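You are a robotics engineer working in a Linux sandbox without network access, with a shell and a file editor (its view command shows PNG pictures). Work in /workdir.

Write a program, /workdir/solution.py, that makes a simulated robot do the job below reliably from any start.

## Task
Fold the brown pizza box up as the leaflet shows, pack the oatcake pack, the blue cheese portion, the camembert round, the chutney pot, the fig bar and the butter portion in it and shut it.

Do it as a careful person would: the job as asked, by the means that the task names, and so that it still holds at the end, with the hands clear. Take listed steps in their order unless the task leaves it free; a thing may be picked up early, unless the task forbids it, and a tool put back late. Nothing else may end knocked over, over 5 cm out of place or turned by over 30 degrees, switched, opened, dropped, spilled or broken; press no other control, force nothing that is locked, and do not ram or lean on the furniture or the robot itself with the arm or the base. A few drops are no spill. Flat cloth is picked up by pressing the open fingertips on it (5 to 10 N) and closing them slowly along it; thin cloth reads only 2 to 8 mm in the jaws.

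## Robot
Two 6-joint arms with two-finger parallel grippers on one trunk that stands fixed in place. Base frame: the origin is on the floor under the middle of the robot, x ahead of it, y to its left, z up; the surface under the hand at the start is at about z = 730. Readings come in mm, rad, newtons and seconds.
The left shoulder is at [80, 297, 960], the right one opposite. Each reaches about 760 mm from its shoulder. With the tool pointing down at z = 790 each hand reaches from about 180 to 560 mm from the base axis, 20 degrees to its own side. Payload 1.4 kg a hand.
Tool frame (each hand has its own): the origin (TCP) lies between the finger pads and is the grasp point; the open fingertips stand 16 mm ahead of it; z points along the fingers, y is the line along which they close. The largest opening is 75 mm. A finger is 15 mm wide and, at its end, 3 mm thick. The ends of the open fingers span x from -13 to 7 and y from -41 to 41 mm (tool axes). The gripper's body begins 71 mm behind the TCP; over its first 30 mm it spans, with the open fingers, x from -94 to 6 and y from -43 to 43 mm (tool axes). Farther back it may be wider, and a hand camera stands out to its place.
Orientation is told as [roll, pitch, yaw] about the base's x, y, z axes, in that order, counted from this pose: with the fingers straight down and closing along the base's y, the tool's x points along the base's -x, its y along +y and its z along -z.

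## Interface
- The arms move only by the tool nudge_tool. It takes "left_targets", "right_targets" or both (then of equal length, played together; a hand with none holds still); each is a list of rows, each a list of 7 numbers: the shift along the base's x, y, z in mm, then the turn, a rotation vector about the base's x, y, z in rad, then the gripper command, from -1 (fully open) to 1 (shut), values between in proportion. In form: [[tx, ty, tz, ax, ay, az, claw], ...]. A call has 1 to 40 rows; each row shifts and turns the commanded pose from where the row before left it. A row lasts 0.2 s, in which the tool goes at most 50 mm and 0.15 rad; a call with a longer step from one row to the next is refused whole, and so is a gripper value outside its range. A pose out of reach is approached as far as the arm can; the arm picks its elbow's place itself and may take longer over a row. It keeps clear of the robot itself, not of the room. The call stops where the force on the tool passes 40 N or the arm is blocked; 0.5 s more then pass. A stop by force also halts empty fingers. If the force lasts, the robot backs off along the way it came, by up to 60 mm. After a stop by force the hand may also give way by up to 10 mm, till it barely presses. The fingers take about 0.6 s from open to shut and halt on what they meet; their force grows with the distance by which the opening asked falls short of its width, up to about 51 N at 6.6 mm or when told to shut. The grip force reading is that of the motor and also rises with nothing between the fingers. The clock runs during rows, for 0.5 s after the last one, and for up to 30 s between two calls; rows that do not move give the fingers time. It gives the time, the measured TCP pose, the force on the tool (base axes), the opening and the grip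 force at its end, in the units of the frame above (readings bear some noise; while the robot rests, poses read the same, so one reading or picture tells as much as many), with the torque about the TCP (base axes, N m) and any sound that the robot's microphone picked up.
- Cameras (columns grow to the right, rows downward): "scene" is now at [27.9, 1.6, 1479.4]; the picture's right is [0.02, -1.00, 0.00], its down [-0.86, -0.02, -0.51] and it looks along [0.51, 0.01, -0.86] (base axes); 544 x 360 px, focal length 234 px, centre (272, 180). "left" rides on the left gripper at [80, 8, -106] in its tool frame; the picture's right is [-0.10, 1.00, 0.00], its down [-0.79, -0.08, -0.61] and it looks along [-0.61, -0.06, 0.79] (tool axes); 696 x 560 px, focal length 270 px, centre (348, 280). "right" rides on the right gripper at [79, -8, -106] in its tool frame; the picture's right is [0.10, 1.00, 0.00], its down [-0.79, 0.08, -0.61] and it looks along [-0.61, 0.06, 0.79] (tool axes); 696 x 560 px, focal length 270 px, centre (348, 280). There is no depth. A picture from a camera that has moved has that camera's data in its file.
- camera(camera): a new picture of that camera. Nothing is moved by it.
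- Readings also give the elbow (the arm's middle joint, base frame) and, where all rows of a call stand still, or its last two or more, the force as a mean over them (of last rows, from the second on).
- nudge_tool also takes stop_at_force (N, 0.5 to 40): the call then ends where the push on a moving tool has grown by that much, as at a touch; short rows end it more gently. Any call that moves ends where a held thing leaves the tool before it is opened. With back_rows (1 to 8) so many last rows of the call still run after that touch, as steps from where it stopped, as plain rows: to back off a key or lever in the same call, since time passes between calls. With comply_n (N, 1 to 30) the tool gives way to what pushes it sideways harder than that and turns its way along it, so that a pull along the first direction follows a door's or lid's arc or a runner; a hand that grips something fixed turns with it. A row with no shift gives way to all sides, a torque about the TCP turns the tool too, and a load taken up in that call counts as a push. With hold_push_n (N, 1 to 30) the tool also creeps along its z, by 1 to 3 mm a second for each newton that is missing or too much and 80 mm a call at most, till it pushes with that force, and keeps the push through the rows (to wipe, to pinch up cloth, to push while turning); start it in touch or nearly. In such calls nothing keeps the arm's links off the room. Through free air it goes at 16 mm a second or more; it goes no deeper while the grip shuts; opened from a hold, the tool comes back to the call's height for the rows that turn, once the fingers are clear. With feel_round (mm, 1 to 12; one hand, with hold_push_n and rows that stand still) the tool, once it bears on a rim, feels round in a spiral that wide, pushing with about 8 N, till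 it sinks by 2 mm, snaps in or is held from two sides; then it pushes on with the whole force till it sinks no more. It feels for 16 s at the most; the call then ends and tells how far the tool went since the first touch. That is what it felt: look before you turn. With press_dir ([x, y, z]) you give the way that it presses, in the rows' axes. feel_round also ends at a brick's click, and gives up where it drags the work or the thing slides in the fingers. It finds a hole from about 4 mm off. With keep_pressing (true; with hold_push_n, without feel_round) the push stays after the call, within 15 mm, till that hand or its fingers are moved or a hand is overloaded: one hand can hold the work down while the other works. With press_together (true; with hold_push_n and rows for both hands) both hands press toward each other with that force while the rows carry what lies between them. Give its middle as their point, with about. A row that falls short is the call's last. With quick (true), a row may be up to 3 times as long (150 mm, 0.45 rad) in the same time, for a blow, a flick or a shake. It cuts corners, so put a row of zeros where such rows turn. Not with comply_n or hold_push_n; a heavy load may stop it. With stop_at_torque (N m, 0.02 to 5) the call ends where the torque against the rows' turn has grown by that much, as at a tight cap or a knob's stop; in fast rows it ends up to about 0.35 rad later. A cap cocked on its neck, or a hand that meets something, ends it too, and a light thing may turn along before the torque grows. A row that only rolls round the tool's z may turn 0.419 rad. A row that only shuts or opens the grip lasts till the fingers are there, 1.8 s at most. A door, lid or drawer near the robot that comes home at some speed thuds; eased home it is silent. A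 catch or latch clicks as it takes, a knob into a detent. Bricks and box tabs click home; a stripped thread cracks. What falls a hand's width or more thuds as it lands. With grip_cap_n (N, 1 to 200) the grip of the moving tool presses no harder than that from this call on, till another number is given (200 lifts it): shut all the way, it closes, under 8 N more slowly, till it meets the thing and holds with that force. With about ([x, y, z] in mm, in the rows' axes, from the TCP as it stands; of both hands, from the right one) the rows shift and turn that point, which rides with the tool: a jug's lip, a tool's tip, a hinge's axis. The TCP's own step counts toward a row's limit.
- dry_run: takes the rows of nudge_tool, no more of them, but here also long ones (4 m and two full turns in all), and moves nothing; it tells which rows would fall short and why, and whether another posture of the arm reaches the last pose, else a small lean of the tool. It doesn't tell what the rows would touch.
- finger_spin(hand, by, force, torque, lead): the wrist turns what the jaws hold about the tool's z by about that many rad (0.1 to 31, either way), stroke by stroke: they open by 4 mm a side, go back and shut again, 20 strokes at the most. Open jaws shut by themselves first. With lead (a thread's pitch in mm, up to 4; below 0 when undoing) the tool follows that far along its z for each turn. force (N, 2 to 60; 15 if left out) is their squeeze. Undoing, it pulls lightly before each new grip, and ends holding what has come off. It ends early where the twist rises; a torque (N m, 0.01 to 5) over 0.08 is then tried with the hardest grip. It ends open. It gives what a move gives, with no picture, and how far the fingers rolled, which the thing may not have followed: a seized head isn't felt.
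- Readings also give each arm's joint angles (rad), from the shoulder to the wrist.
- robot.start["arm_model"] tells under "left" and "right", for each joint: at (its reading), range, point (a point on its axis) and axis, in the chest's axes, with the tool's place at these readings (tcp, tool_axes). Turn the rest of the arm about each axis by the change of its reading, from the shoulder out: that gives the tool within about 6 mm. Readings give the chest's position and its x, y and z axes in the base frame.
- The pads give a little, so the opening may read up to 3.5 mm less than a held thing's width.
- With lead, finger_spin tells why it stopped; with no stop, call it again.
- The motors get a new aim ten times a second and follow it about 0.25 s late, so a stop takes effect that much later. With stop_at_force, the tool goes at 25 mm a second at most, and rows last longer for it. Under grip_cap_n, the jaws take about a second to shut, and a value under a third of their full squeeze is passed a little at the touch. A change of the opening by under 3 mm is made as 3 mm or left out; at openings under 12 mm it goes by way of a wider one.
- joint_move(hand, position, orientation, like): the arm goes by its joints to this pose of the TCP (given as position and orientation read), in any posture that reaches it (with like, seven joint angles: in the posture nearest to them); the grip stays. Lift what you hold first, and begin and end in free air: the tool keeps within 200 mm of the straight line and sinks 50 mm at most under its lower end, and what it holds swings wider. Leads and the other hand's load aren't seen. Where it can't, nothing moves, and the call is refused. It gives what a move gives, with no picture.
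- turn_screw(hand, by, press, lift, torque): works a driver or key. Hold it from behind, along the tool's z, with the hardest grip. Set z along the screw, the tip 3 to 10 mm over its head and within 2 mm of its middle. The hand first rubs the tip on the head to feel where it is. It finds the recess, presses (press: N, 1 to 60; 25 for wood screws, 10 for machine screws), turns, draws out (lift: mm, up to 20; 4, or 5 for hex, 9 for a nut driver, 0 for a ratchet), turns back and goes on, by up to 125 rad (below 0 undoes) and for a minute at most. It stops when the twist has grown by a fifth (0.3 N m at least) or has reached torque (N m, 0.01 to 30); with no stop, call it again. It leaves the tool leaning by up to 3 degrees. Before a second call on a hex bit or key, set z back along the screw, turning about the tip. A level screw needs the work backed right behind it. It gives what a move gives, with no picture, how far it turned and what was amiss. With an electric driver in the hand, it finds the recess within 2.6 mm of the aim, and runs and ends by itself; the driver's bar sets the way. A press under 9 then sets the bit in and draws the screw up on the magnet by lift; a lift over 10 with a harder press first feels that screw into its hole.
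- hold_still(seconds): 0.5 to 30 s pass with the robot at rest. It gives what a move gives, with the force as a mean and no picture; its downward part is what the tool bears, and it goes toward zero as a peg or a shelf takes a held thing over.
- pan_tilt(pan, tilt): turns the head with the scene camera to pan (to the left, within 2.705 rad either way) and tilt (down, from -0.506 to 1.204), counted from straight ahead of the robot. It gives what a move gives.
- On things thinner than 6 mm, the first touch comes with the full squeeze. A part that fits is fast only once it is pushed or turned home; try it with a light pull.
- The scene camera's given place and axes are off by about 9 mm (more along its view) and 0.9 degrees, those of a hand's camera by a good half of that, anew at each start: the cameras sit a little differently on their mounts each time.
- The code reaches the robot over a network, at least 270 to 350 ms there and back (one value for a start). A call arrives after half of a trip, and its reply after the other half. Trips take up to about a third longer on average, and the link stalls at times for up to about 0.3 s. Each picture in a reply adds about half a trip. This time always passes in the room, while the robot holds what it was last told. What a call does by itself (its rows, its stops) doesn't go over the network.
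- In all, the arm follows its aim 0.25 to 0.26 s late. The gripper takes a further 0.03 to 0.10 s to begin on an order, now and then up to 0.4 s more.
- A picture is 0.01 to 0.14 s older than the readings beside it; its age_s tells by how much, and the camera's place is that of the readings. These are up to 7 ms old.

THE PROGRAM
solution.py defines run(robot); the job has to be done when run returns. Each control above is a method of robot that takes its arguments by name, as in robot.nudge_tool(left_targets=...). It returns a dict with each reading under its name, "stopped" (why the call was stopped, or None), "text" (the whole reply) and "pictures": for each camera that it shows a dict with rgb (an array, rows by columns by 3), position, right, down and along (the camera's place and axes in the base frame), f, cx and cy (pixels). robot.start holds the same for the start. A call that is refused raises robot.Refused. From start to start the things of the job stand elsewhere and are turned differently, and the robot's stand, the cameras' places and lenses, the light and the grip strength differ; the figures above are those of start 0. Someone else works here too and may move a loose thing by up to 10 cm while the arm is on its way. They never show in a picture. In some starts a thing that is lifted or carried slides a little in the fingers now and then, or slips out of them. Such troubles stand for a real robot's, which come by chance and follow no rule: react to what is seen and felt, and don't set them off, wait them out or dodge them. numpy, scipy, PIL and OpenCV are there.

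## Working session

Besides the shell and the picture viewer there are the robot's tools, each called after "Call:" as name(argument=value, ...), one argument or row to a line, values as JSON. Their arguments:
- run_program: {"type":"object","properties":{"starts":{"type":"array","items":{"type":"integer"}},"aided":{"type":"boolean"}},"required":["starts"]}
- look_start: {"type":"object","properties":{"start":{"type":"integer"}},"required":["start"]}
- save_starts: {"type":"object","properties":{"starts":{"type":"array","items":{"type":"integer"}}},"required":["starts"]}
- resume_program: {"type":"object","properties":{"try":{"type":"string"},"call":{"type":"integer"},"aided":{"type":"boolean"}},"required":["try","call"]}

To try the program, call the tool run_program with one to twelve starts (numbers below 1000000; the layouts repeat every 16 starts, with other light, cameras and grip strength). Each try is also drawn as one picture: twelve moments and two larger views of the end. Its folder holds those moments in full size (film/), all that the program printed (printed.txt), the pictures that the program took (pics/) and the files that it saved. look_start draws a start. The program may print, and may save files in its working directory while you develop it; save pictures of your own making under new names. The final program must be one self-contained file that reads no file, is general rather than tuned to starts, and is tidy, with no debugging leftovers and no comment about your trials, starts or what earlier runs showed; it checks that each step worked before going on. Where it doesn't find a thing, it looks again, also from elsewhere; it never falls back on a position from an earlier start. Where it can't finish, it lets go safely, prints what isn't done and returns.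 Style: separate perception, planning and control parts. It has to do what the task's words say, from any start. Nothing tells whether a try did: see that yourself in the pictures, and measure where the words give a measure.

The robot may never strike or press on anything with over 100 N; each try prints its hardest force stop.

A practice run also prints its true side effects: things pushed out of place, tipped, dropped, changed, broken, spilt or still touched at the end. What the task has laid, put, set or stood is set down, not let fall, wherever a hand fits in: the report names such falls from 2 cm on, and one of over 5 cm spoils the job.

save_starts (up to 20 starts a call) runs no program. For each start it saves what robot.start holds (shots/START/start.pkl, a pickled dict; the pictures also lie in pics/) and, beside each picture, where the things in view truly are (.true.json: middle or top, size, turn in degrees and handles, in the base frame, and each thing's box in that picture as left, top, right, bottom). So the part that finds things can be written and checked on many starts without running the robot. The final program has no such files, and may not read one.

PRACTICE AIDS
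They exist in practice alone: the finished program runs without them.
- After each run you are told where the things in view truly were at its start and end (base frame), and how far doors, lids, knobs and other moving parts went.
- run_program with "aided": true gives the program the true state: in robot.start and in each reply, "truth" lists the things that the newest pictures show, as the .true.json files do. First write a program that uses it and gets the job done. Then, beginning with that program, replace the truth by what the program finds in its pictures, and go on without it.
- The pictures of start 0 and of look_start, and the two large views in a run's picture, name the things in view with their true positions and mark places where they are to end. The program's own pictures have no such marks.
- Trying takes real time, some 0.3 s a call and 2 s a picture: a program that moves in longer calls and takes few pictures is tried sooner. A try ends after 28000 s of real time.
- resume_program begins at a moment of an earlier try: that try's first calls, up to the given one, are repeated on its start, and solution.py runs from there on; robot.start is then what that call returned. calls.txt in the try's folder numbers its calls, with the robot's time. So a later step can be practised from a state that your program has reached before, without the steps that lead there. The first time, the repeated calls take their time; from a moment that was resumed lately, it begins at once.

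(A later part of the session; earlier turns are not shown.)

View /workdir/v/m.png

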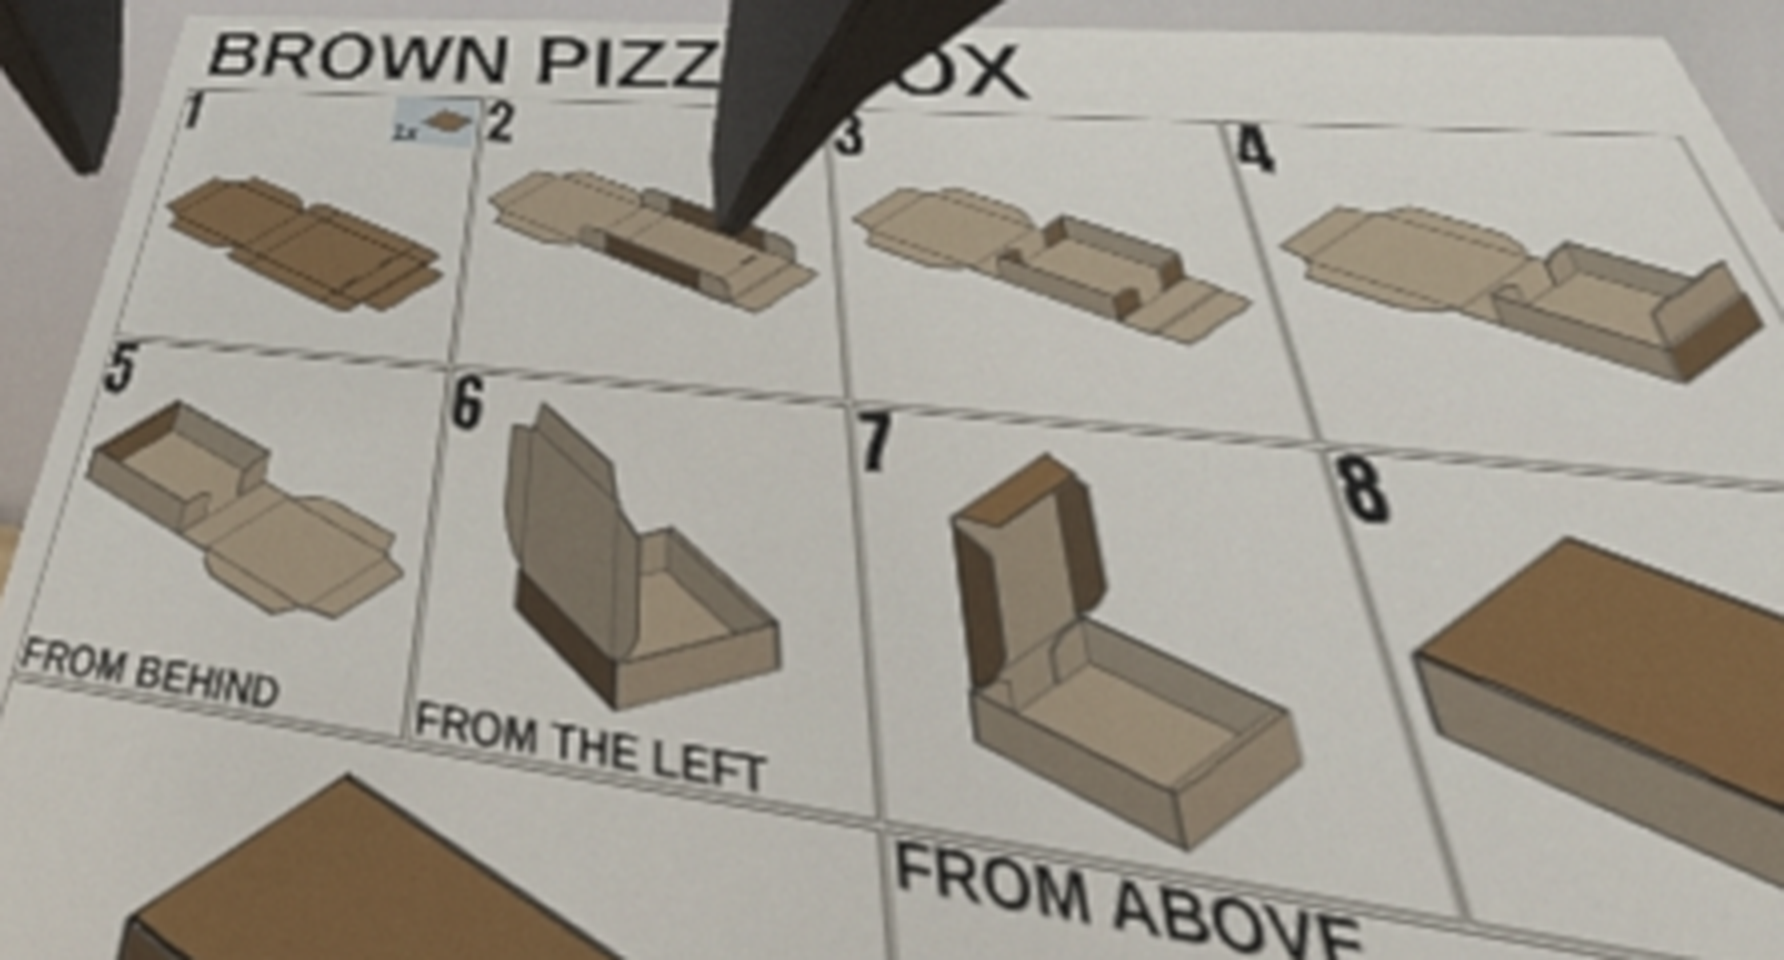

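View /workdir/v/m2.png

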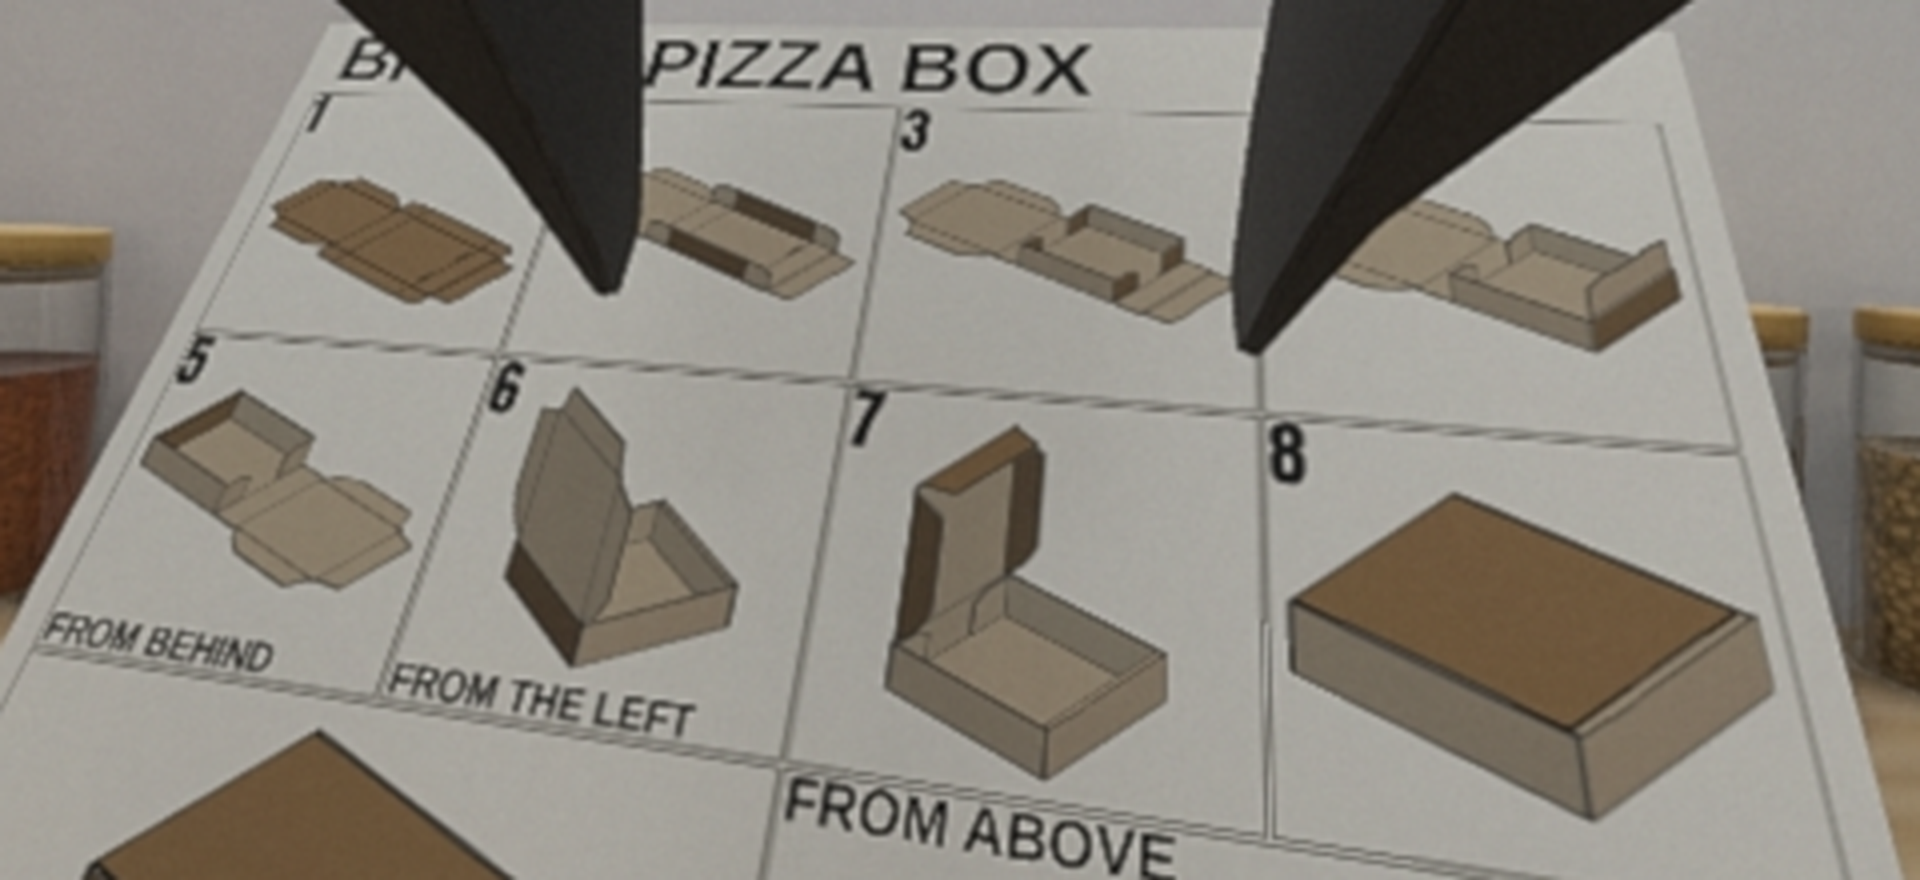

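```bash
cd /workdir; cat > kin.py <<'E'
import numpy as np, pickle
from scipy.spatial.transform import Rotation as Rot
R0=np.diag([-1.,1.,-1.])
def ori(rpy): return Rot.from_euler('xyz',rpy).as_matrix()@R0
def rpy(R): return Rot.from_matrix(R@R0).as_euler('xyz')
def rod(a,t):
    K=np.array([[0,-a[2],a[1]],[a[2],0,-a[0]],[-a[1],a[0],0]])
    return np.eye(3)+np.sin(t)*K+(1-np.cos(t))*K@K
IDX=[0,1,3,4,5,6]
class Arm:
    def __init__(s,st,h):
        m=st['arm_model'][h]; c=np.array(st['chest position'])
        s.at=np.array(m['at'])[IDX]; s.rng=np.array(m['range'])[IDX]
        s.pt=np.array(m['point'])[IDX]+c; s.ax=np.array(m['axis'])[IDX]; s.ax/=np.linalg.norm(s.ax,axis=1)[:,None]
        s.tcp=np.array(m['tcp'])+c; s.R=Rot.from_matrix(np.array(m['tool_axes']).T).as_matrix()
    def chain(s,q):
        R=np.eye(3);t=np.zeros(3);P=[];A=[]
        for i in range(6):
            P.append(R@s.pt[i]+t);A.append(R@s.ax[i])
            Ri=rod(s.ax[i],q[i]-s.at[i]); t=t+R@(s.pt[i]-Ri@s.pt[i]); R=R@Ri
        return R@s.tcp+t,R@s.R,np.array(P),np.array(A)
    def fk(s,q): return s.chain(q)[:2]
    def jac(s,q):
        p,R,P,A=s.chain(q); return np.vstack([np.cross(A,p-P).T,A.T])
    def ik(s,p,R,q=None,n=60):
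        q=np.array(s.at if q is None else q,float)
        W=np.array([1,1,1,150,150,150.])
        for _ in range(n):
            pc,Rc,P,A=s.chain(q)
            e=np.r_[p-pc,Rot.from_matrix(R@Rc.T).as_rotvec()]*W
            if np.linalg.norm(e)<0.02: break
            J=np.vstack([np.cross(A,pc-P).T,A.T])*W[:,None]
            d=np.linalg.solve(J.T@J+25*np.eye(6),J.T@e); d*=min(1,0.4/np.abs(d).max())
            q=np.clip(q+d,s.rng[:,0],s.rng[:,1])
        return q,np.linalg.norm(e)
def start(i): return pickle.load(open(f'/workdir/shots/{i}/start.pkl','rb'))
E
python3 - <<'E'
from kin import *
import re
np.set_printoptions(precision=3,suppress=True,linewidth=150)
st=start(0)
for h in('left','right'):
    a=Arm(st,h); p,R,P,A=a.chain(np.array([0,0,np.pi/2,0,np.pi/2,0])); print(h,p,R,P,A,sep='\n')
a=Arm(st,'right')
t=open('runs/002_start0/printed.txt').read()
for p,o,q in zip(re.findall(r'right_position: (.*)',t),re.findall(r'right_orientation: (.*)',t),re.findall(r'right_joint angles: (.*)',t)):
    q=np.array(eval(q))[IDX]; pp,R=a.fk(q); print(pp-eval(p),rpy(R)-eval(o))
# reach: min pitch needed
for z in (746,790,850,950):
    print(z,end=': ')
    for r in range(150,800,50):
        ok=[]
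        for pit in np.arange(-100,60,5):
            q,e=a.ik(np.array([60+r,-300,z]),ori([0,np.radians(pit),0]),q=[0,1,1.5,0.5,1.57,0])
            if e<1: ok.append(pit)
        print(r,(int(min(ok)),int(max(ok))) if ok else None,end=' ')
    print()
for i in range(16):
    s=start(i); print(i,s['chest position'],s['left_position'],s['right_position'],s['head pan, tilt'],[round(s['pictures'][c]['f']) for c in('scene','left','right')],s['pictures']['scene']['position'],s['arm_model']['right']['point'][0])
E
```

```text
left
[ 565.391  299.872 1239.916]
[[ 0. -0.  1.]
 [-0.  1.  0.]
 [-1. -0.  0.]]
[[  60.     299.9    919.   ]
 [  79.983  299.846  959.9  ]
 [  80.033  299.909 1223.92 ]
 [ 325.035  299.832 1283.946]
 [ 399.042  299.853 1323.377]
 [ 434.337  299.865 1283.868]]
[[ 0.  0. -1.]
 [ 0.  1.  0.]
 [ 0.  1.  0.]
 [ 0.  1.  0.]
 [-0.  0.  1.]
 [-1. -0. -0.]]
right
[ 565.355 -300.067 1239.886]
[[ 0. -0.  1.]
 [-0.  1.  0.]
 [-1. -0.  0.]]
[[  60.    -300.1    919.   ]
 [  80.025 -300.038  959.9  ]
 [  80.025 -300.099 1223.901]
 [ 325.043 -300.046 1283.925]
 [ 399.095 -300.058 1323.357]
 [ 434.345 -300.037 1283.867]]
[[ 0.  0.  1.]
 [-0.  1.  0.]
 [-0.  1. -0.]
 [-0.  1.  0.]
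 [ 0.  0. -1.]
 [ 1.  0.  0.]]
[ 0.337 -0.262  0.104] [-0.    -0.002 -0.001]
[-0.106  0.006 -0.657] [-0.  0. -0.]
[0.33  0.324 0.735] [-0.    -0.003  0.001]
[-0.14  -0.106 -0.747] [ 0.001  0.001 -0.   ]
[-0.589 -0.605 -0.974] [-0.003  0.001  0.001]
[-0.219  0.249  0.305] [-0.  0.  0.]
[-0.19   0.017  0.066] [-0.001  0.    -0.   ]
[-0.13  -0.82   0.118] [-0.001 -0.001 -0.001]
[ 0.055  0.307 -0.243] [-0.001 -0.002  0.001]
[-0.16  -0.007 -0.362] [-0.002  0.002  0.002]
746: 150 (-20, 55) 200 (-30, 55) 250 (-45, 50) 300 (-55, 40) 350 (-60, 30) 400 (-65, 20) 450 (-70, 10) 500 (-75, -5) 550 (-85, -15) 600 (-90, -30) 650 (-100, -40) 700 (-100, -55) 750 (-85, -85) 
790: 150 (-25, 55) 200 (-35, 55) 250 (-45, 45) 300 (-60, 35) 350 (-65, 25) 400 (-70, 15) 450 (-75, 5) 500 (-80, -5) 550 (-85, -15) 600 (-90, -30) 650 (-100, -40) 700 (-100, -55) 750 (-100, -75) 
850: 150 (-45, 55) 200 (-45, 50) 250 (-55, 40) 300 (-65, 30) 350 (-75, 20) 400 (-75, 15) 450 (-80, 5) 500 (-85, -10) 550 (-90, -20) 600 (-95, -30) 650 (-100, -45) 700 (-100, -55) 750 (-100, -75) 
950: 150 (-55, 30) 200 (-70, 25) 250 (-75, 20) 300 (-80, 15) 350 (-90, 5) 400 (-90, 0) 450 (-95, -10) 500 (-95, -15) 550 (-100, -30) 600 (-100, -40) 650 (-100, -50) 700 (-100, -60) 750 (-100, -80) 
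0 [-0.0, -0.1, 959.9] [393.3, 248.0, 942.4] [316.7, -96.9, 942.7] [0.021, 1.035] [234, 270, 270] [  27.9    1.6 1479.4] [60.0, -300.0, -40.9]
1 [0.1, -0.1, 960.1] [285.9, 428.6, 984.6] [322.4, -225.7, 941.0] [-0.429, 1.201] [208, 270, 270] [   9.1  -25.2 1468.2] [60.0, -300.0, -40.9]
2 [-0.0, 0.1, 959.9] [324.2, 272.0, 941.8] [268.4, -29.3, 941.5] [0.122, 0.984] [228, 270, 270] [  31.2    9.5 1483.3] [60.0, -300.0, -40.9]
3 [-0.1, 0.0, 959.8] [290.8, 165.5, 993.3] [324.9, -69.4, 941.8] [-0.152, 1.091] [268, 270, 270] [  22.8  -10.6 1475.3] [60.0, -300.0, -40.9]
4 [0.0, -0.1, 960.0] [316.7, 285.6, 1023.1] [270.2, -42.9, 940.7] [0.131, 1.033] [256, 270, 270] [  27.4    9.7 1479.4] [60.0, -300.0, -40.9]
5 [0.0, -0.0, 960.0] [367.0, 232.1, 941.5] [316.1, -98.8, 942.4] [-0.131, 1.124] [253, 270, 270] [  20.9   -8.8 1472.1] [60.0, -300.0, -40.9]
6 [-0.1, 0.0, 960.0] [359.8, 162.9, 941.5] [304.8, -132.5, 966.8] [-0.223, 1.002] [274, 270, 270] [  28.6  -16.9 1481.9] [60.0, -300.0, -40.9]
7 [0.1, 0.0, 960.0] [360.0, 163.9, 942.0] [365.2, -145.0, 941.5] [-0.295, 0.979] [257, 270, 270] [  28.8  -22.7 1483.7] [60.0, -300.0, -40.9]
8 [0.1, 0.1, 960.0] [281.8, 568.4, 942.5] [321.2, -85.2, 941.7] [0.103, 1.054] [262, 270, 270] [  26.1    7.4 1477.9] [60.0, -300.0, -40.9]
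9 [0.1, -0.2, 960.1] [344.2, 499.2, 942.1] [347.7, -184.0, 941.0] [-0.387, 1.103] [251, 270, 270] [  17.6  -25.9 1474.6] [60.0, -300.0, -40.9]
10 [0.1, -0.1, 959.9] [317.2, 98.3, 971.9] [335.9, -198.7, 941.6] [-0.3, 1.11] [211, 270, 270] [  19.1  -20.1 1474. ] [60.0, -300.0, -40.9]
11 [0.1, 0.1, 960.0] [351.6, 179.3, 941.3] [323.6, -75.1, 941.2] [-0.251, 1.127] [250, 270, 270] [  18.6  -16.6 1472.9] [60.0, -300.0, -40.9]
12 [-0.1, 0.1, 960.0] [317.2, 236.5, 940.3] [320.4, -88.0, 941.1] [0.099, 0.99] [230, 270, 270] [  30.9    7.7 1482.8] [60.0, -300.0, -40.9]
13 [0.2, -0.0, 960.0] [246.8, 484.3, 1015.7] [364.6, -148.3, 941.7] [-0.379, 0.894] [225, 270, 270] [  32.   -31.  1490.5] [60.0, -300.0, -40.9]
14 [0.0, -0.1, 960.1] [319.8, 234.1, 969.0] [320.8, -86.4, 941.1] [-0.012, 1.009] [244, 270, 270] [  30.    -0.9 1481.4] [60.0, -300.0, -40.9]
15 [-0.1, 0.0, 959.9] [386.7, 228.2, 941.1] [259.8, -78.5, 987.7] [0.007, 0.983] [231, 270, 270] [  31.8    0.6 1483.4] [60.0, -300.0, -40.9]
```

```bash
cd /workdir; cat > e1.py <<'E'
def run(robot):
    st=robot.start; rng=np.random.default_rng(0)
    A={h:Arm(st,h) for h in('left','right')}
    cmd={h:[np.array(st[h+'_position']),ori(st[h+'_orientation'])] for h in A}
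    qc={h:np.array(st[h+'_joint angles'])[IDX] for h in A}
    log=[]
    def goq(Q,n=None,tail=0):
        rows={}
        if n is None: n=int(max(np.abs(Q[h]-qc[h]).max() for h in Q)/0.05)+1
        for h in Q:
            rr=[]
            for k in range(1,n+1):
                p,R=A[h].fk(qc[h]+(Q[h]-qc[h])*k/n)
                rr.append(list(p-cmd[h][0])+list(Rot.from_matrix(R@cmd[h][1].T).as_rotvec())+[-1]); cmd[h]=[p,R]
            rows[h+'_targets']=rr+[[0]*6+[-1]]*tail; qc[h]=Q[h].copy()
        r=robot.nudge_tool(**rows)
        log.append(({h:qc[h].copy() for h in A},{k:v for k,v in r.items() if k!='pictures'}))
        if r['stopped']: print(r['stopped'])
        return r
    def rand(h):
        s=1 if h=='left' else -1
        while 1:
            p=np.array([rng.uniform(300,560),s*rng.uniform(130,450),rng.uniform(830,900)])
            q,e=A[h].ik(p,ori([rng.uniform(-.5,.5),rng.uniform(-.9,.1),rng.uniform(-.7,.7)]),qc[h])
            if e<.5 and abs(q[3])<1.4 and np.abs(q-qc[h]).max()<1.5: return q
    for i in range(25):
        goq({h:rand(h) for h in A})
        if i<3: goq({h:qc[h] for h in A},n=5)
        for k in range(3):
            goq({h:qc[h]+rng.normal(0,[.03,.015,.008][k],6)*[1,1,1,1.5,1.5,1.5] for h in A},n=2)
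    for j in range(6):
        for d in [1]*8+[-1]*12:
            goq({h:qc[h]+np.eye(6)[j]*d*0.008*(1 if j<3 else 1.5) for h in A},n=1)
    pickle.dump(log,open('log.pkl','wb'))
E
cat kin.py e1.py > solution.py
```

```text
(no output)
```

Call:
run_program(
  starts=[3],
)

```text
start 3: the program ran to its end; ended at 353 s after 223 calls; force stops 0; side effects: none; picture: runs/003_start3/film.png
truly, at the start (base frame, mm): brown pizza box middle [419.0, -136.0, 731.0], turned -179.0 degrees; oatcake pack middle [337.0, 185.0, 743.0], turned -85.0 degrees; brown pizza box inside top [419.0, -138.0, 733.0], turned -179.0 degrees; blue cheese portion middle [343.0, 109.0, 742.0], turned -85.0 degrees; camembert round middle [422.0, 192.0, 743.0], turned -85.0 degrees; chutney pot middle [428.0, 117.0, 743.0], turned -85.0 degrees; fig bar middle [506.0, 200.0, 742.0], turned -85.0 degrees; butter portion middle [513.0, 124.0, 742.0], turned -85.0 degrees; brown pizza box right front ear middle [297.0, -14.0, 731.0], turned to -0.0 degrees (shut 90.0, open 0.0); brown pizza box right side middle [300.0, -139.0, 731.0], turned to 0.0 degrees (shut 90.0, open 0.0); brown pizza box front wall middle [415.0, -12.0, 731.0], turned to -0.0 degrees (shut 90.0, open 0.0); brown pizza box wall top middle [415.0, 15.0, 731.0], turned to -0.0 degrees (shut 90.0, open 0.0); brown pizza box inner wall middle [414.0, 43.0, 731.0], turned to 0.0 degrees (shut 90.0, open 0.0); brown pizza box right back ear middle [303.0, -262.0, 731.0], turned to 0.0 degrees (shut 90.0, open 0.0); steel tray middle [425.0, 154.0, 736.0], turned -85.0 degrees; brown pizza box left front ear middle [534.0, -8.0, 731.0], turned to -0.0 degrees (shut 90.0, open 0.0)
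truly, at the end (base frame, mm): brown pizza box middle [419.0, -136.0, 731.0], turned -179.0 degrees; oatcake pack middle [337.0, 185.0, 743.0], turned -85.0 degrees; brown pizza box inside top [419.0, -138.0, 733.0], turned -179.0 degrees; blue cheese portion middle [343.0, 109.0, 742.0], turned -85.0 degrees; camembert round middle [422.0, 192.0, 743.0], turned -85.0 degrees; chutney pot middle [428.0, 117.0, 743.0], turned -85.0 degrees; fig bar middle [506.0, 200.0, 742.0], turned -85.0 degrees; butter portion middle [513.0, 124.0, 742.0], turned -85.0 degrees; brown pizza box left side middle [537.0, -133.0, 731.0], turned to 0.0 degrees (shut 90.0, open 0.0); brown pizza box left back ear middle [540.0, -256.0, 731.0], turned to 0.0 degrees (shut 90.0, open 0.0); brown pizza box left front ear middle [534.0, -8.0, 731.0], turned to -0.0 degrees (shut 90.0, open 0.0); steel tray middle [425.0, 154.0, 736.0], turned -85.0 degrees; pizza box leaflet middle [717.0, -280.0, 863.0], turned -85.0 degrees; brown pizza box back wall middle [422.0, -260.0, 731.0], turned to -0.0 degrees (shut 90.0, open 0.0); brown pizza box front wall middle [415.0, -12.0, 731.0], turned to -0.0 degrees (shut 90.0, open 0.0); brown pizza box wall top middle [415.0, 15.0, 731.0], turned to -0.0 degrees (shut 90.0, open 0.0)
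truly, parts that move: brown pizza box right front ear turns from 90 (shut) to 0 (open) degrees: -0 at the start, -0 to -0 on the way, -0 at the end; brown pizza box right side turns from 90 (shut) to 0 (open) degrees: 0 at the start, 0 to 0 on the way, 0 at the end; brown pizza box front wall turns from 90 (shut) to 0 (open) degrees: -0 at the start, -0 to -0 on the way, -0 at the end; brown pizza box wall top turns from 90 (shut) to 0 (open) degrees: -0 at the start, -0 to -0 on the way, -0 at the end; brown pizza box inner wall turns from 90 (shut) to 0 (open) degrees: 0 at the start, 0 to 0 on the way, 0 at the end; brown pizza box right back ear turns from 90 (shut) to 0 (open) degrees: 0 at the start, 0 to 0 on the way, 0 at the end; brown pizza box left front ear turns from 90 (shut) to 0 (open) degrees: -0 at the start, -0 to -0 on the way, -0 at the end; brown pizza box lid turns from 90 (shut) to 0 (open) degrees: 0 at the start, 0 to 0 on the way, 0 at the end
```

```bash
cd /workdir; ls runs/003_start3; python3 - <<'E'
from kin import *
np.set_printoptions(precision=3,suppress=True,linewidth=170)
log=pickle.load(open('runs/003_start3/log.pkl','rb'))
h='right'; prev=None
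for i,(qc,r) in enumerate(log):
    q=np.array(r[h+'_joint angles'])[IDX]
    if prev is not None and (i<22 or 103<=i<165): print(i,'dcmd',qc[h]-prev,'err',q-qc[h],r[h+'_ft_force'])
    prev=qc[h]
E
```

```text
calls.txt
film
film.png
log.pkl
pics
printed.txt
solution.py
1 dcmd [0. 0. 0. 0. 0. 0.] err [-0.002 -0.018 -0.013  0.015  0.015  0.006] [0.9, -0.4, 2.8]
2 dcmd [ 0.012  0.031 -0.004  0.061 -0.03   0.016] err [-0.007 -0.01  -0.009 -0.007  0.017 -0.01 ] [-2.7, 0.1, 0.9]
3 dcmd [-0.015 -0.003 -0.002  0.012  0.005  0.008] err [ 0.003 -0.007 -0.007 -0.005  0.009 -0.013] [0.0, -0.1, 0.5]
4 dcmd [ 0.011  0.006  0.002 -0.004  0.017  0.024] err [-0.003 -0.013 -0.009  0.001 -0.008 -0.014] [-1.3, 0.6, 1.5]
5 dcmd [ 0.608 -0.372  0.645 -0.742  0.321 -0.4  ] err [-0.006  0.022 -0.009  0.024 -0.014  0.016] [4.8, 2.0, -1.6]
6 dcmd [0. 0. 0. 0. 0. 0.] err [-0.006  0.022 -0.009  0.014 -0.008  0.014] [6.1, 0.8, -1.6]
7 dcmd [ 0.03  -0.019  0.055 -0.059 -0.03   0.042] err [-0.003  0.024 -0.012  0.021  0.014 -0.012] [4.7, 0.5, -2.0]
8 dcmd [-0.019  0.009  0.009  0.029 -0.017  0.038] err [ 0.007  0.015 -0.007 -0.014  0.015 -0.01 ] [2.4, 1.8, -1.0]
9 dcmd [ 0.001 -0.005 -0.011 -0.017  0.006  0.012] err [ 0.005  0.019  0.004  0.001  0.009 -0.007] [2.7, 1.3, -2.0]
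10 dcmd [ 0.184  0.752 -1.45   1.077  0.763  0.493] err [-0.003 -0.033  0.031 -0.029 -0.019 -0.014] [-9.2, -5.7, -0.9]
11 dcmd [0. 0. 0. 0. 0. 0.] err [-0.003 -0.033  0.031 -0.02  -0.014 -0.009] [-8.7, -5.8, -1.0]
12 dcmd [-0.043  0.008 -0.017 -0.046 -0.047  0.012] err [ 0.004 -0.023  0.01   0.02   0.019 -0.007] [-9.4, -4.1, -1.3]
13 dcmd [-0.035  0.018  0.005  0.01   0.008  0.009] err [ 0.003 -0.035  0.009  0.003  0.008 -0.005] [-1.4, 0.2, 3.1]
14 dcmd [-0.002  0.001 -0.007 -0.006 -0.    -0.018] err [ 0.005 -0.03   0.014  0.007  0.008  0.012] [-7.1, -3.0, 0.8]
15 dcmd [-0.288 -0.911  1.315 -0.618 -0.866 -0.312] err [ 0.008  0.016 -0.013  0.024  0.022  0.01 ] [5.3, 2.0, -0.6]
16 dcmd [ 0.018 -0.005 -0.044  0.046 -0.087 -0.011] err [-0.004  0.015  0.015 -0.009  0.025  0.009] [0.8, 0.5, -3.9]
17 dcmd [-0.007  0.021  0.005 -0.011 -0.044 -0.029] err [ 0.001 -0.006  0.008  0.008  0.019  0.013] [-3.0, 0.2, -0.5]
18 dcmd [-0.004  0.005 -0.005 -0.007 -0.019  0.009] err [ 0.004 -0.01   0.013  0.016  0.022 -0.   ] [-4.1, 0.0, -1.1]
19 dcmd [ 0.074  0.642 -0.766  0.355 -0.11  -0.686] err [-0.007 -0.023  0.017 -0.011  0.015  0.013] [-8.0, -1.5, -0.7]
20 dcmd [-0.002 -0.06  -0.019  0.031 -0.023  0.061] err [-0.006  0.027  0.014 -0.007  0.014 -0.019] [-0.5, 1.3, -3.4]
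21 dcmd [ 0.018  0.024 -0.019 -0.027 -0.04  -0.022] err [-0.007  0.003  0.019  0.019  0.018  0.005] [-2.4, 0.1, -2.1]
103 dcmd [0.008 0.    0.    0.    0.    0.   ] err [-0.005 -0.006 -0.003  0.017 -0.008 -0.006] [-4.4, -3.0, -1.0]
104 dcmd [0.008 0.    0.    0.    0.    0.   ] err [-0.004 -0.006 -0.003  0.017 -0.008 -0.006] [-0.7, -0.4, -0.3]
105 dcmd [0.008 0.    0.    0.    0.    0.   ] err [-0.005 -0.006 -0.003  0.015 -0.008 -0.004] [-0.7, -1.4, -0.3]
106 dcmd [0.008 0.    0.    0.    0.    0.   ] err [-0.006 -0.006 -0.003  0.015 -0.008 -0.006] [-2.1, -1.9, -0.5]
107 dcmd [0.008 0.    0.    0.    0.    0.   ] err [-0.006 -0.008 -0.002  0.013 -0.008 -0.006] [0.6, -0.4, 1.0]
108 dcmd [0.008 0.    0.    0.    0.    0.   ] err [-0.003 -0.008 -0.002  0.013 -0.008 -0.002] [-1.5, -2.3, 0.3]
109 dcmd [0.008 0.    0.    0.    0.    0.   ] err [-0.006 -0.008 -0.     0.008 -0.008 -0.004] [3.7, 1.3, 1.4]
110 dcmd [0.008 0.    0.    0.    0.    0.   ] err [-0.005 -0.008 -0.     0.008 -0.008 -0.004] [1.3, 0.7, 2.1]
111 dcmd [-0.008  0.     0.     0.     0.     0.   ] err [-0.001 -0.008 -0.     0.008 -0.008 -0.004] [3.2, 1.8, 2.0]
112 dcmd [-0.008  0.     0.     0.     0.     0.   ] err [ 0.004 -0.008 -0.002  0.008 -0.008 -0.004] [-1.0, -0.2, -0.6]
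113 dcmd [-0.008  0.     0.     0.     0.     0.   ] err [ 0.005 -0.006 -0.003  0.01  -0.008 -0.004] [-7.4, -3.5, -2.3]
114 dcmd [-0.008  0.     0.     0.     0.     0.   ] err [ 0.002 -0.006 -0.002  0.008 -0.008 -0.004] [-2.3, -0.9, -0.1]
115 dcmd [-0.008  0.     0.     0.     0.     0.   ] err [ 0.007 -0.006 -0.003  0.01  -0.008 -0.004] [-4.2, -1.9, -0.8]
116 dcmd [-0.008  0.     0.     0.     0.     0.   ] err [ 0.001 -0.006 -0.003  0.008 -0.008 -0.004] [-1.2, 0.4, 0.6]
117 dcmd [-0.008  0.     0.     0.     0.     0.   ] err [ 0.004 -0.006 -0.003  0.008 -0.008 -0.004] [-0.4, 0.8, 0.7]
118 dcmd [-0.008  0.     0.     0.     0.     0.   ] err [ 0.003 -0.004 -0.003  0.01  -0.008 -0.002] [-2.7, -0.5, -0.6]
119 dcmd [-0.008  0.     0.     0.     0.     0.   ] err [ 0.002 -0.004 -0.003  0.01  -0.008 -0.002] [1.7, 0.8, 1.1]
120 dcmd [-0.008  0.     0.     0.     0.     0.   ] err [ 0.002 -0.004 -0.003  0.01  -0.008 -0.004] [0.5, 0.1, 0.5]
121 dcmd [-0.008  0.     0.     0.     0.     0.   ] err [ 0.004 -0.004 -0.003  0.01  -0.008 -0.002] [2.8, 2.6, 1.5]
122 dcmd [-0.008  0.     0.     0.     0.     0.   ] err [ 0.004 -0.004 -0.003  0.01  -0.008 -0.002] [2.1, 0.5, 0.8]
123 dcmd [0.    0.008 0.    0.    0.    0.   ] err [ 0.004 -0.012 -0.003  0.008 -0.006 -0.002] [3.3, 1.9, 2.4]
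124 dcmd [0.    0.008 0.    0.    0.    0.   ] err [ 0.002 -0.02   0.002  0.005 -0.006 -0.002] [2.3, 2.0, 2.5]
125 dcmd [0.    0.008 0.    0.    0.    0.   ] err [ 0.004 -0.025  0.002  0.005 -0.006 -0.002] [-6.9, -2.8, -0.5]
126 dcmd [0.    0.008 0.    0.    0.    0.   ] err [ 0.004 -0.027  0.002  0.005 -0.006 -0.002] [-5.3, -2.2, 0.7]
127 dcmd [0.    0.008 0.    0.    0.    0.   ] err [ 0.004 -0.034  0.002  0.005 -0.006 -0.002] [-1.1, 0.0, 2.9]
128 dcmd [0.    0.008 0.    0.    0.    0.   ] err [ 0.004 -0.029  0.002  0.005 -0.006 -0.002] [-2.5, -0.3, 1.8]
129 dcmd [0.    0.008 0.    0.    0.    0.   ] err [ 0.004 -0.025  0.002  0.005 -0.006 -0.002] [-5.1, -2.1, 0.0]
130 dcmd [0.    0.008 0.    0.    0.    0.   ] err [ 0.004 -0.026 -0.     0.005 -0.006 -0.002] [-4.6, -3.0, 0.2]
131 dcmd [ 0.    -0.008  0.     0.     0.     0.   ] err [ 0.002 -0.018  0.002  0.005 -0.006 -0.002] [-2.9, -1.0, 0.3]
132 dcmd [ 0.    -0.008  0.     0.     0.     0.   ] err [ 0.004 -0.01   0.002  0.005 -0.006 -0.002] [-1.9, 0.1, 0.6]
133 dcmd [ 0.    -0.008  0.     0.     0.     0.   ] err [ 0.002 -0.002 -0.     0.006 -0.006 -0.002] [-5.4, -1.8, -2.2]
134 dcmd [ 0.    -0.008  0.     0.     0.     0.   ] err [ 0.002  0.004 -0.     0.005 -0.006 -0.002] [-2.4, -0.9, -2.1]
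135 dcmd [ 0.    -0.008  0.     0.     0.     0.   ] err [ 0.002  0.012 -0.     0.005 -0.006 -0.002] [0.5, 0.9, -1.0]
136 dcmd [ 0.    -0.008  0.     0.     0.     0.   ] err [ 0.002  0.018 -0.     0.005 -0.006 -0.002] [5.6, 2.9, 0.6]
137 dcmd [ 0.    -0.008  0.     0.     0.     0.   ] err [ 0.002  0.028 -0.003  0.008 -0.006 -0.002] [-2.5, -1.2, -2.7]
138 dcmd [ 0.    -0.008  0.     0.     0.     0.   ] err [ 0.002  0.027 -0.005  0.008 -0.006 -0.002] [8.9, 3.9, 1.4]
139 dcmd [ 0.    -0.008  0.     0.     0.     0.   ] err [ 0.002  0.034 -0.007  0.008 -0.006 -0.002] [1.1, 1.8, -2.0]
140 dcmd [ 0.    -0.008  0.     0.     0.     0.   ] err [ 0.002  0.036 -0.007  0.008 -0.006 -0.002] [4.5, 1.5, -2.5]
141 dcmd [ 0.    -0.008  0.     0.     0.     0.   ] err [ 0.002  0.032 -0.005  0.006 -0.006 -0.002] [8.3, 3.3, 0.4]
142 dcmd [ 0.    -0.008  0.     0.     0.     0.   ] err [ 0.002  0.035 -0.007  0.008 -0.006 -0.002] [0.7, -0.1, -3.1]
143 dcmd [0.    0.    0.008 0.    0.    0.   ] err [ 0.002  0.03  -0.013  0.008 -0.006 -0.002] [9.0, 3.3, 0.1]
144 dcmd [0.    0.    0.008 0.    0.    0.   ] err [ 0.004  0.026 -0.018  0.008 -0.006 -0.002] [8.2, 3.1, 0.8]
145 dcmd [0.    0.    0.008 0.    0.    0.   ] err [ 0.002  0.026 -0.02   0.008 -0.006 -0.002] [8.8, 3.7, 1.1]
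146 dcmd [0.    0.    0.008 0.    0.    0.   ] err [ 0.002  0.026 -0.02   0.006 -0.006 -0.002] [9.3, 4.1, 1.5]
147 dcmd [0.    0.    0.008 0.    0.    0.   ] err [ 0.002  0.024 -0.01   0.006 -0.006 -0.002] [6.7, 1.4, 1.2]
148 dcmd [0.    0.    0.008 0.    0.    0.   ] err [ 0.002  0.023 -0.006  0.006 -0.006 -0.002] [2.4, 1.5, -1.5]
149 dcmd [0.    0.    0.008 0.    0.    0.   ] err [ 0.002  0.021 -0.012  0.005 -0.006 -0.002] [8.0, 3.2, 1.1]
150 dcmd [0.    0.    0.008 0.    0.    0.   ] err [ 0.     0.021 -0.013  0.005 -0.006 -0.002] [6.7, 3.1, 0.7]
151 dcmd [ 0.     0.    -0.008  0.     0.     0.   ] err [ 0.002  0.021 -0.007  0.006 -0.006 -0.002] [4.5, 3.4, -0.5]
152 dcmd [ 0.     0.    -0.008  0.     0.     0.   ] err [ 0.002  0.021  0.001  0.006 -0.006 -0.002] [3.4, 1.2, -0.8]
153 dcmd [ 0.     0.    -0.008  0.     0.     0.   ] err [ 0.     0.021  0.009  0.005 -0.006 -0.002] [3.9, 1.2, -1.1]
154 dcmd [ 0.     0.    -0.008  0.     0.     0.   ] err [ 0.002  0.023  0.005  0.006 -0.006 -0.002] [-3.3, -0.5, -2.3]
155 dcmd [ 0.     0.    -0.008  0.     0.     0.   ] err [ 0.002  0.023 -0.001  0.006 -0.006 -0.002] [0.3, 0.4, -1.5]
156 dcmd [ 0.     0.    -0.008  0.     0.     0.   ] err [ 0.002  0.021  0.009  0.005 -0.006 -0.002] [8.8, 2.8, 0.4]
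157 dcmd [ 0.     0.    -0.008  0.     0.     0.   ] err [ 0.002  0.021  0.015  0.005 -0.006 -0.002] [-0.8, 0.8, -2.8]
158 dcmd [ 0.     0.    -0.008  0.     0.     0.   ] err [ 0.002  0.021  0.012  0.005 -0.006 -0.002] [1.2, 1.0, -1.6]
159 dcmd [ 0.     0.    -0.008  0.     0.     0.   ] err [ 0.002  0.021  0.013  0.005 -0.006 -0.001] [0.5, 0.0, -2.2]
160 dcmd [ 0.     0.    -0.008  0.     0.     0.   ] err [ 0.002  0.021  0.018  0.005 -0.006 -0.001] [-2.8, 0.0, -3.2]
161 dcmd [ 0.     0.    -0.008  0.     0.     0.   ] err [ 0.002  0.023  0.012  0.005 -0.006 -0.001] [-0.7, -1.1, -3.7]
162 dcmd [ 0.     0.    -0.008  0.     0.     0.   ] err [ 0.002  0.021  0.008  0.005 -0.006 -0.001] [-0.2, 1.3, -2.1]
163 dcmd [0.    0.    0.    0.012 0.    0.   ] err [ 0.     0.021  0.01  -0.007 -0.006 -0.002] [5.4, 2.4, 0.3]
164 dcmd [0.    0.    0.    0.012 0.    0.   ] err [ 0.     0.021  0.008 -0.007 -0.006 -0.002] [-0.8, -0.6, -2.1]
```

```bash
cd /workdir; python3 - <<'E'
from kin import *
np.set_printoptions(precision=4,suppress=True,linewidth=170)
log=pickle.load(open('runs/003_start3/log.pkl','rb'))
st=start(3)
for h in('left','right'):
    a=Arm(st,h); D=[];E=[];Q=[];QJ=[];M=[]
    prev=None
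    for i,(qc,r) in enumerate(log[:103]):
        qj=np.array(r[h+'_joint angles'])[IDX]
        q,e=a.ik(np.array(r[h+'_position']),ori(r[h+'_orientation']),qj)
        if prev is not None: D.append(qc[h]-prev);E.append(q-qc[h]);Q.append(q);QJ.append(qj-q);M.append(q-pq)
        prev=qc[h];pq=q
    D,E,Q,QJ,M=map(np.array,(D,E,Q,QJ,M))
    print(h,'joint reading - ik',QJ.mean(0),QJ.std(0))
    for j in range(6):
        s=''
        for nm,m in(('big+',D[:,j]>0.08),('big-',D[:,j]<-0.08),('small+',(abs(D[:,j])<0.08)&(M[:,j]>0.004)),('small-',(abs(D[:,j])<0.08)&(M[:,j]<-0.004))):
            s+=f' {nm} {E[m,j].mean():+.4f}~{E[m,j].std():.4f}({m.sum()})'
        print(j,s)
    # vs reach
    rr=np.array([np.hypot(*(a.chain(q)[2][3][:2]-a.pt[0][:2])) for q in Q])
    for j in(1,2):
      for sg in(1,-1):
        m=sg*M[:,j]>0.01; c=np.polyfit(rr[m]-300,E[m,j],1); print(j,sg,c*[100,1],(E[m,j]-np.polyval(c,rr[m]-300)).std())
E
```

```text
left joint reading - ik [ 0.0001  0.0001  0.0009 -0.001  -0.      0.0001] [0.0009 0.0008 0.0011 0.0011 0.001  0.0011]
0  big+ -0.0081~0.0019(9) big- +0.0060~0.0026(13) small+ -0.0089~0.0025(20) small- +0.0031~0.0029(24)
1  big+ -0.0178~0.0028(11) big- +0.0203~0.0052(9) small+ -0.0157~0.0037(14) small- +0.0202~0.0037(16)
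2  big+ -0.0145~0.0038(9) big- +0.0183~0.0046(11) small+ -0.0118~0.0044(18) small- +0.0167~0.0051(19)
3  big+ -0.0206~0.0052(11) big- +0.0204~0.0062(13) small+ -0.0142~0.0068(21) small- +0.0117~0.0073(27)
4  big+ -0.0201~0.0032(11) big- +0.0144~0.0038(13) small+ -0.0134~0.0058(24) small- +0.0116~0.0046(23)
5  big+ -0.0193~0.0042(12) big- +0.0136~0.0051(12) small+ -0.0141~0.0074(22) small- +0.0086~0.0061(24)
1 1 [-0.0035 -0.0149] 0.0027268426315906996
1 -1 [0.0043 0.0218] 0.0037287237101216826
2 1 [-0.0007 -0.0129] 0.003735058301800085
2 -1 [0.0011 0.017 ] 0.004752947117869721
right joint reading - ik [-0.0001 -0.0005  0.0016 -0.0011  0.0001  0.0001] [0.0007 0.0009 0.0014 0.0012 0.001  0.0009]
0  big+ -0.0052~0.0028(12) big- +0.0040~0.0020(10) small+ -0.0052~0.0021(33) small- +0.0041~0.0019(21)
1  big+ -0.0240~0.0044(12) big- +0.0198~0.0045(10) small+ -0.0217~0.0052(14) small- +0.0184~0.0056(15)
2  big+ -0.0111~0.0061(11) big- +0.0158~0.0067(14) small+ -0.0056~0.0124(13) small- +0.0097~0.0069(23)
3  big+ -0.0115~0.0074(11) big- +0.0241~0.0055(9) small+ -0.0047~0.0091(30) small- +0.0149~0.0058(24)
4  big+ -0.0176~0.0049(12) big- +0.0185~0.0058(14) small+ -0.0151~0.0040(11) small- +0.0135~0.0048(37)
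5  big+ -0.0168~0.0043(9) big- +0.0141~0.0036(13) small+ -0.0103~0.0058(27) small- +0.0083~0.0051(29)
1 1 [-0.0028 -0.0192] 0.004607189711973751
1 -1 [0.0061 0.0192] 0.00352774232011101
2 1 [-0.0012 -0.0105] 0.005019588753062563
2 -1 [0.001 0.013] 0.006303748508706806
```

```bash
cd /workdir; python3 - <<'E'
import json,numpy as np,collections
np.set_printoptions(precision=1,suppress=True,linewidth=170)
D=collections.defaultdict(list)
for s in range(16):
    T={}
    for c in ('scene','left','right'):
        for t in json.load(open(f'/workdir/shots/{s}/pics/000_{c}.true.json'))['things']: T[t['name']]=t
    b=T['brown pizza box']; c=np.array(b['centre'][:2]); a=np.radians(b['yaw']-180)
    R=np.array([[np.cos(a),-np.sin(a)],[np.sin(a),np.cos(a)]])
    # refine yaw: centreline parts have X=0
    P=np.array([np.array(t[k][:2])-c for n,t in T.items() if n.split('box ')[-1] in('front wall','wall top','inner wall','back wall','lid','lid flap') for k in('centre','pivot')]+[[0,0]])@R
    if len(P)>3:
        k=np.polyfit(P[:,1],P[:,0],1); a-=k[0]; c=c+R[:,0]*k[1]; R=np.array([[np.cos(a),-np.sin(a)],[np.sin(a),np.cos(a)]])
    for n,t in T.items():
        if 'pivot' in t:
            for k in('centre','pivot'): D[n[16:],k].append((np.array(t[k][:2])-c)@R)
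            if 'handles' in t: D[n[16:],'handle'].append((np.array(t['handles'][0][:2])-c)@R)
        elif 'box' not in n or 'leaflet' in n:
            if n in('pizza box leaflet',) : print(s,n,(np.array(t['centre'][:2])-c)@R,t['size'],t['yaw']-b['yaw'],t.get('tilt'))
for k in sorted(D): print(k,np.mean(D[k],0),len(D[k]))
E
python3 -c "
from PIL import Image
d='/workdir/runs/002_start0/pics/'
a=Image.open(d+'017_right.png'); a.crop((0,0,696,330)).resize((696*3,330*3),Image.BICUBIC).save('/workdir/v/m.png')"
```

```text
('back wall', 'centre') [  -0.1 -123.8] 9
('back wall', 'pivot') [  0.  -99.3] 9
('front wall', 'centre') [  0.  123.7] 16
('front wall', 'pivot') [-0. 99.] 16
('inner wall', 'centre') [ -0.2 178.9] 15
('inner wall', 'handle') [ -0.1 195.2] 15
('inner wall', 'pivot') [  0.  154.7] 15
('left front ear', 'centre') [118.4 125.1] 7
('left front ear', 'handle') [108.5 147.6] 7
('left front ear', 'pivot') [119.   95.5] 7
('left side', 'centre') [118.6  -0. ] 5
('left side', 'pivot') [94.1 -0.1] 5
('right back ear', 'centre') [-118.5 -123.3] 15
('right back ear', 'handle') [-114.2 -144.4] 15
('right back ear', 'pivot') [-119.2  -95.9] 15
('right front ear', 'centre') [-118.6  124.9] 16
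('right front ear', 'handle') [-114.2  147.6] 16
('right front ear', 'pivot') [-119.3   95.4] 16
('right lid wing', 'centre') [-109.1 -245.6] 2
('right lid wing', 'handle') [-122.7 -257.2] 2
('right lid wing', 'pivot') [ -89.6 -243. ] 2
('right side', 'centre') [-118.7   -0.3] 16
('right side', 'pivot') [-94.   -0.4] 16
('wall top', 'centre') [  0.  151.4] 16
('wall top', 'pivot') [  0.1 147.9] 16
```

```bash
cd /workdir; cat > ctl.py <<'E'
FRIC=np.array([0.0055,0.0195,0.0135,0.016,0.015,0.012])
def claw_of(width): return float(np.clip(1-2*width/75.,-1,1))
class Hand:
    def __init__(s,st,name):
        s.name=name; s.arm=Arm(st,name); s.read(st)
        s.cp,s.cR=s.p.copy(),s.R.copy(); s.cq=s.q.copy(); s.goal=s.q.copy(); s.lead=np.zeros(6); s.claw=-1.
    def read(s,r):
        h=s.name; s.p=np.array(r[h+'_position']); s.R=ori(r[h+'_orientation'])
        s.q,_=s.arm.ik(s.p,s.R,np.array(r[h+'_joint angles'])[IDX]); s.width=r[h+'_gripper_width']; s.force=np.array(r[h+'_ft_force'])
    def row(s,q,claw=None):
        if claw is not None: s.claw=claw
        s.lead=np.clip(s.lead+8*(q-s.goal),-FRIC,FRIC); s.goal=q.copy()
        s.cq=np.clip(q+s.lead,s.arm.rng[:,0]+0.01,s.arm.rng[:,1]-0.01)
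        p,R=s.arm.fk(s.cq)
        row=[*(p-s.cp),*Rot.from_matrix(R@s.cR.T).as_rotvec(),s.claw]; s.cp,s.cR=p,R
        return [float(v) for v in row]
class Ctl:
    def __init__(s,robot):
        s.robot=robot; st=robot.start; s.H={h:Hand(st,h) for h in('left','right')}; s.L=s.H['left']; s.Rt=s.H['right']; s.last=st; s.n=0; s.log=[]
    def send(s,rows):
        n=max(len(v) for v in rows.values())
        for h in rows: rows[h]=rows[h]+[[0.]*6+[s.H[h].claw]]*(n-len(rows[h]))
        for k in range(0,n,40):
            r=s.robot.nudge_tool(**{h+'_targets':v[k:k+40] for h,v in rows.items()}); s.n+=1
            s.take(r)
            if r['stopped']: print('STOP',r['stopped']); break
        return r
    def take(s,r):
        s.last=r
        for H in s.H.values(): H.read(r)
        for k,v in r.items():
            if 'sound' in k or 'heard' in k: print('SOUND',s.n,k,v)
    def line(s,h,poses,speed=100.,claw=None,turn=0.5):
        H=s.H[h]; rows=[]
        for ps in poses:
            p1,R1=np.array(ps[0],float),ps[1]; c1=claw_of(ps[2]) if len(ps)>2 and ps[2] is not None else (H.claw if claw is None else claw)
            p0,Ra=H.arm.fk(H.goal); c0=H.claw; rv=Rot.from_matrix(R1@Ra.T).as_rotvec()
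            n=int(max(np.linalg.norm(p1-p0)/(speed*.2),np.linalg.norm(rv)/(turn*.2)))+1
            for k in range(1,n+1):
                q,e=H.arm.ik(p0+(p1-p0)*k/n,Rot.from_rotvec(rv*k/n).as_matrix()@Ra,H.goal)
                rows.append(H.row(q,c0+(c1-c0)*k/n))
            if e>1: print('IK short',h,p1,round(e,1))
        return rows
    def go(s,h,p,R,width=None,speed=150.):
        return s.send({h:s.line(h,[(p,R,width)],speed)})
    def pic(s,cam):
        r=s.robot.camera(camera=cam); s.n+=1; s.take(r); P=dict(r['pictures'][cam]); P['cam']=cam; P['truth']=r.get('truth'); P['n']=s.n
        P['hands']={h:(H.p.copy(),H.R.copy(),H.q.copy(),H.lead.copy(),H.width) for h,H in s.H.items()}
        s.log.append(P); return P
    def say(s,h,tag=''):
        H=s.H[h]; g,Rg=H.arm.fk(H.goal)
        print(s.n,tag,h,'at',H.p.round(1),'err',(H.p-g).round(1),'rot',np.degrees(Rot.from_matrix(H.R@Rg.T).as_rotvec()).round(1),'F',H.force,'w',H.width)
    def save(s): pickle.dump(s.log,open('log.pkl','wb'))
np.set_printoptions(precision=3,suppress=True,linewidth=170)
E
cat > e2.py <<'E'
def run(robot):
    C=Ctl(robot); d=np.radians
    def shot(h,p,a,w=None):
        C.go(h,p,ori(d(a)),w); C.say(h); C.pic(h)
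    for p,a in [([440,-100,880],[0,5,0]),([440,-250,880],[0,5,0]),([440,-400,880],[0,10,0]),([440,-500,860],[0,5,0]),([380,-400,800],[0,20,0]),([500,-400,800],[0,0,0]),([500,-250,800],[0,5,0]),([380,-250,800],[0,25,0]),([380,-20,800],[0,10,0]),
                ([480,-20,800],[0,-10,0]),([420,30,820],[-10,-10,90]),([420,-120,820],[0,0,90]),([420,-480,820],[0,0,-70]),([420,-350,830],[0,0,-80]),([550,-140,800],[0,-25,0]),([300,-140,830],[0,0,30])]:
        shot('right',p,a)
    shot('right',[400,-200,830],[0,0,0],0)
    shot('right',[400,-200,830],[0,0,0],35)
    C.go('right',[250,-550,920],ori(d([0,0,-45])),75)
    for p,a in [([400,150,880],[0,0,0]),([380,0,850],[0,0,0]),([380,-50,850],[0,-20,-45]),([420,-130,850],[0,-45,-50]),([420,-50,800],[0,-20,-90]),([480,0,800],[0,-30,-30])]:
        shot('left',p,a)
    shot('left',[400,0,830],[0,-10,-20],0)
    C.go('left',[250,500,920],ori(d([0,0,45])),75)
    C.pic('scene')
    print(C.last['text']); print(list(C.last))
    C.save()
E
cat kin.py ctl.py e2.py > solution.py
```

```text
(no output)
```

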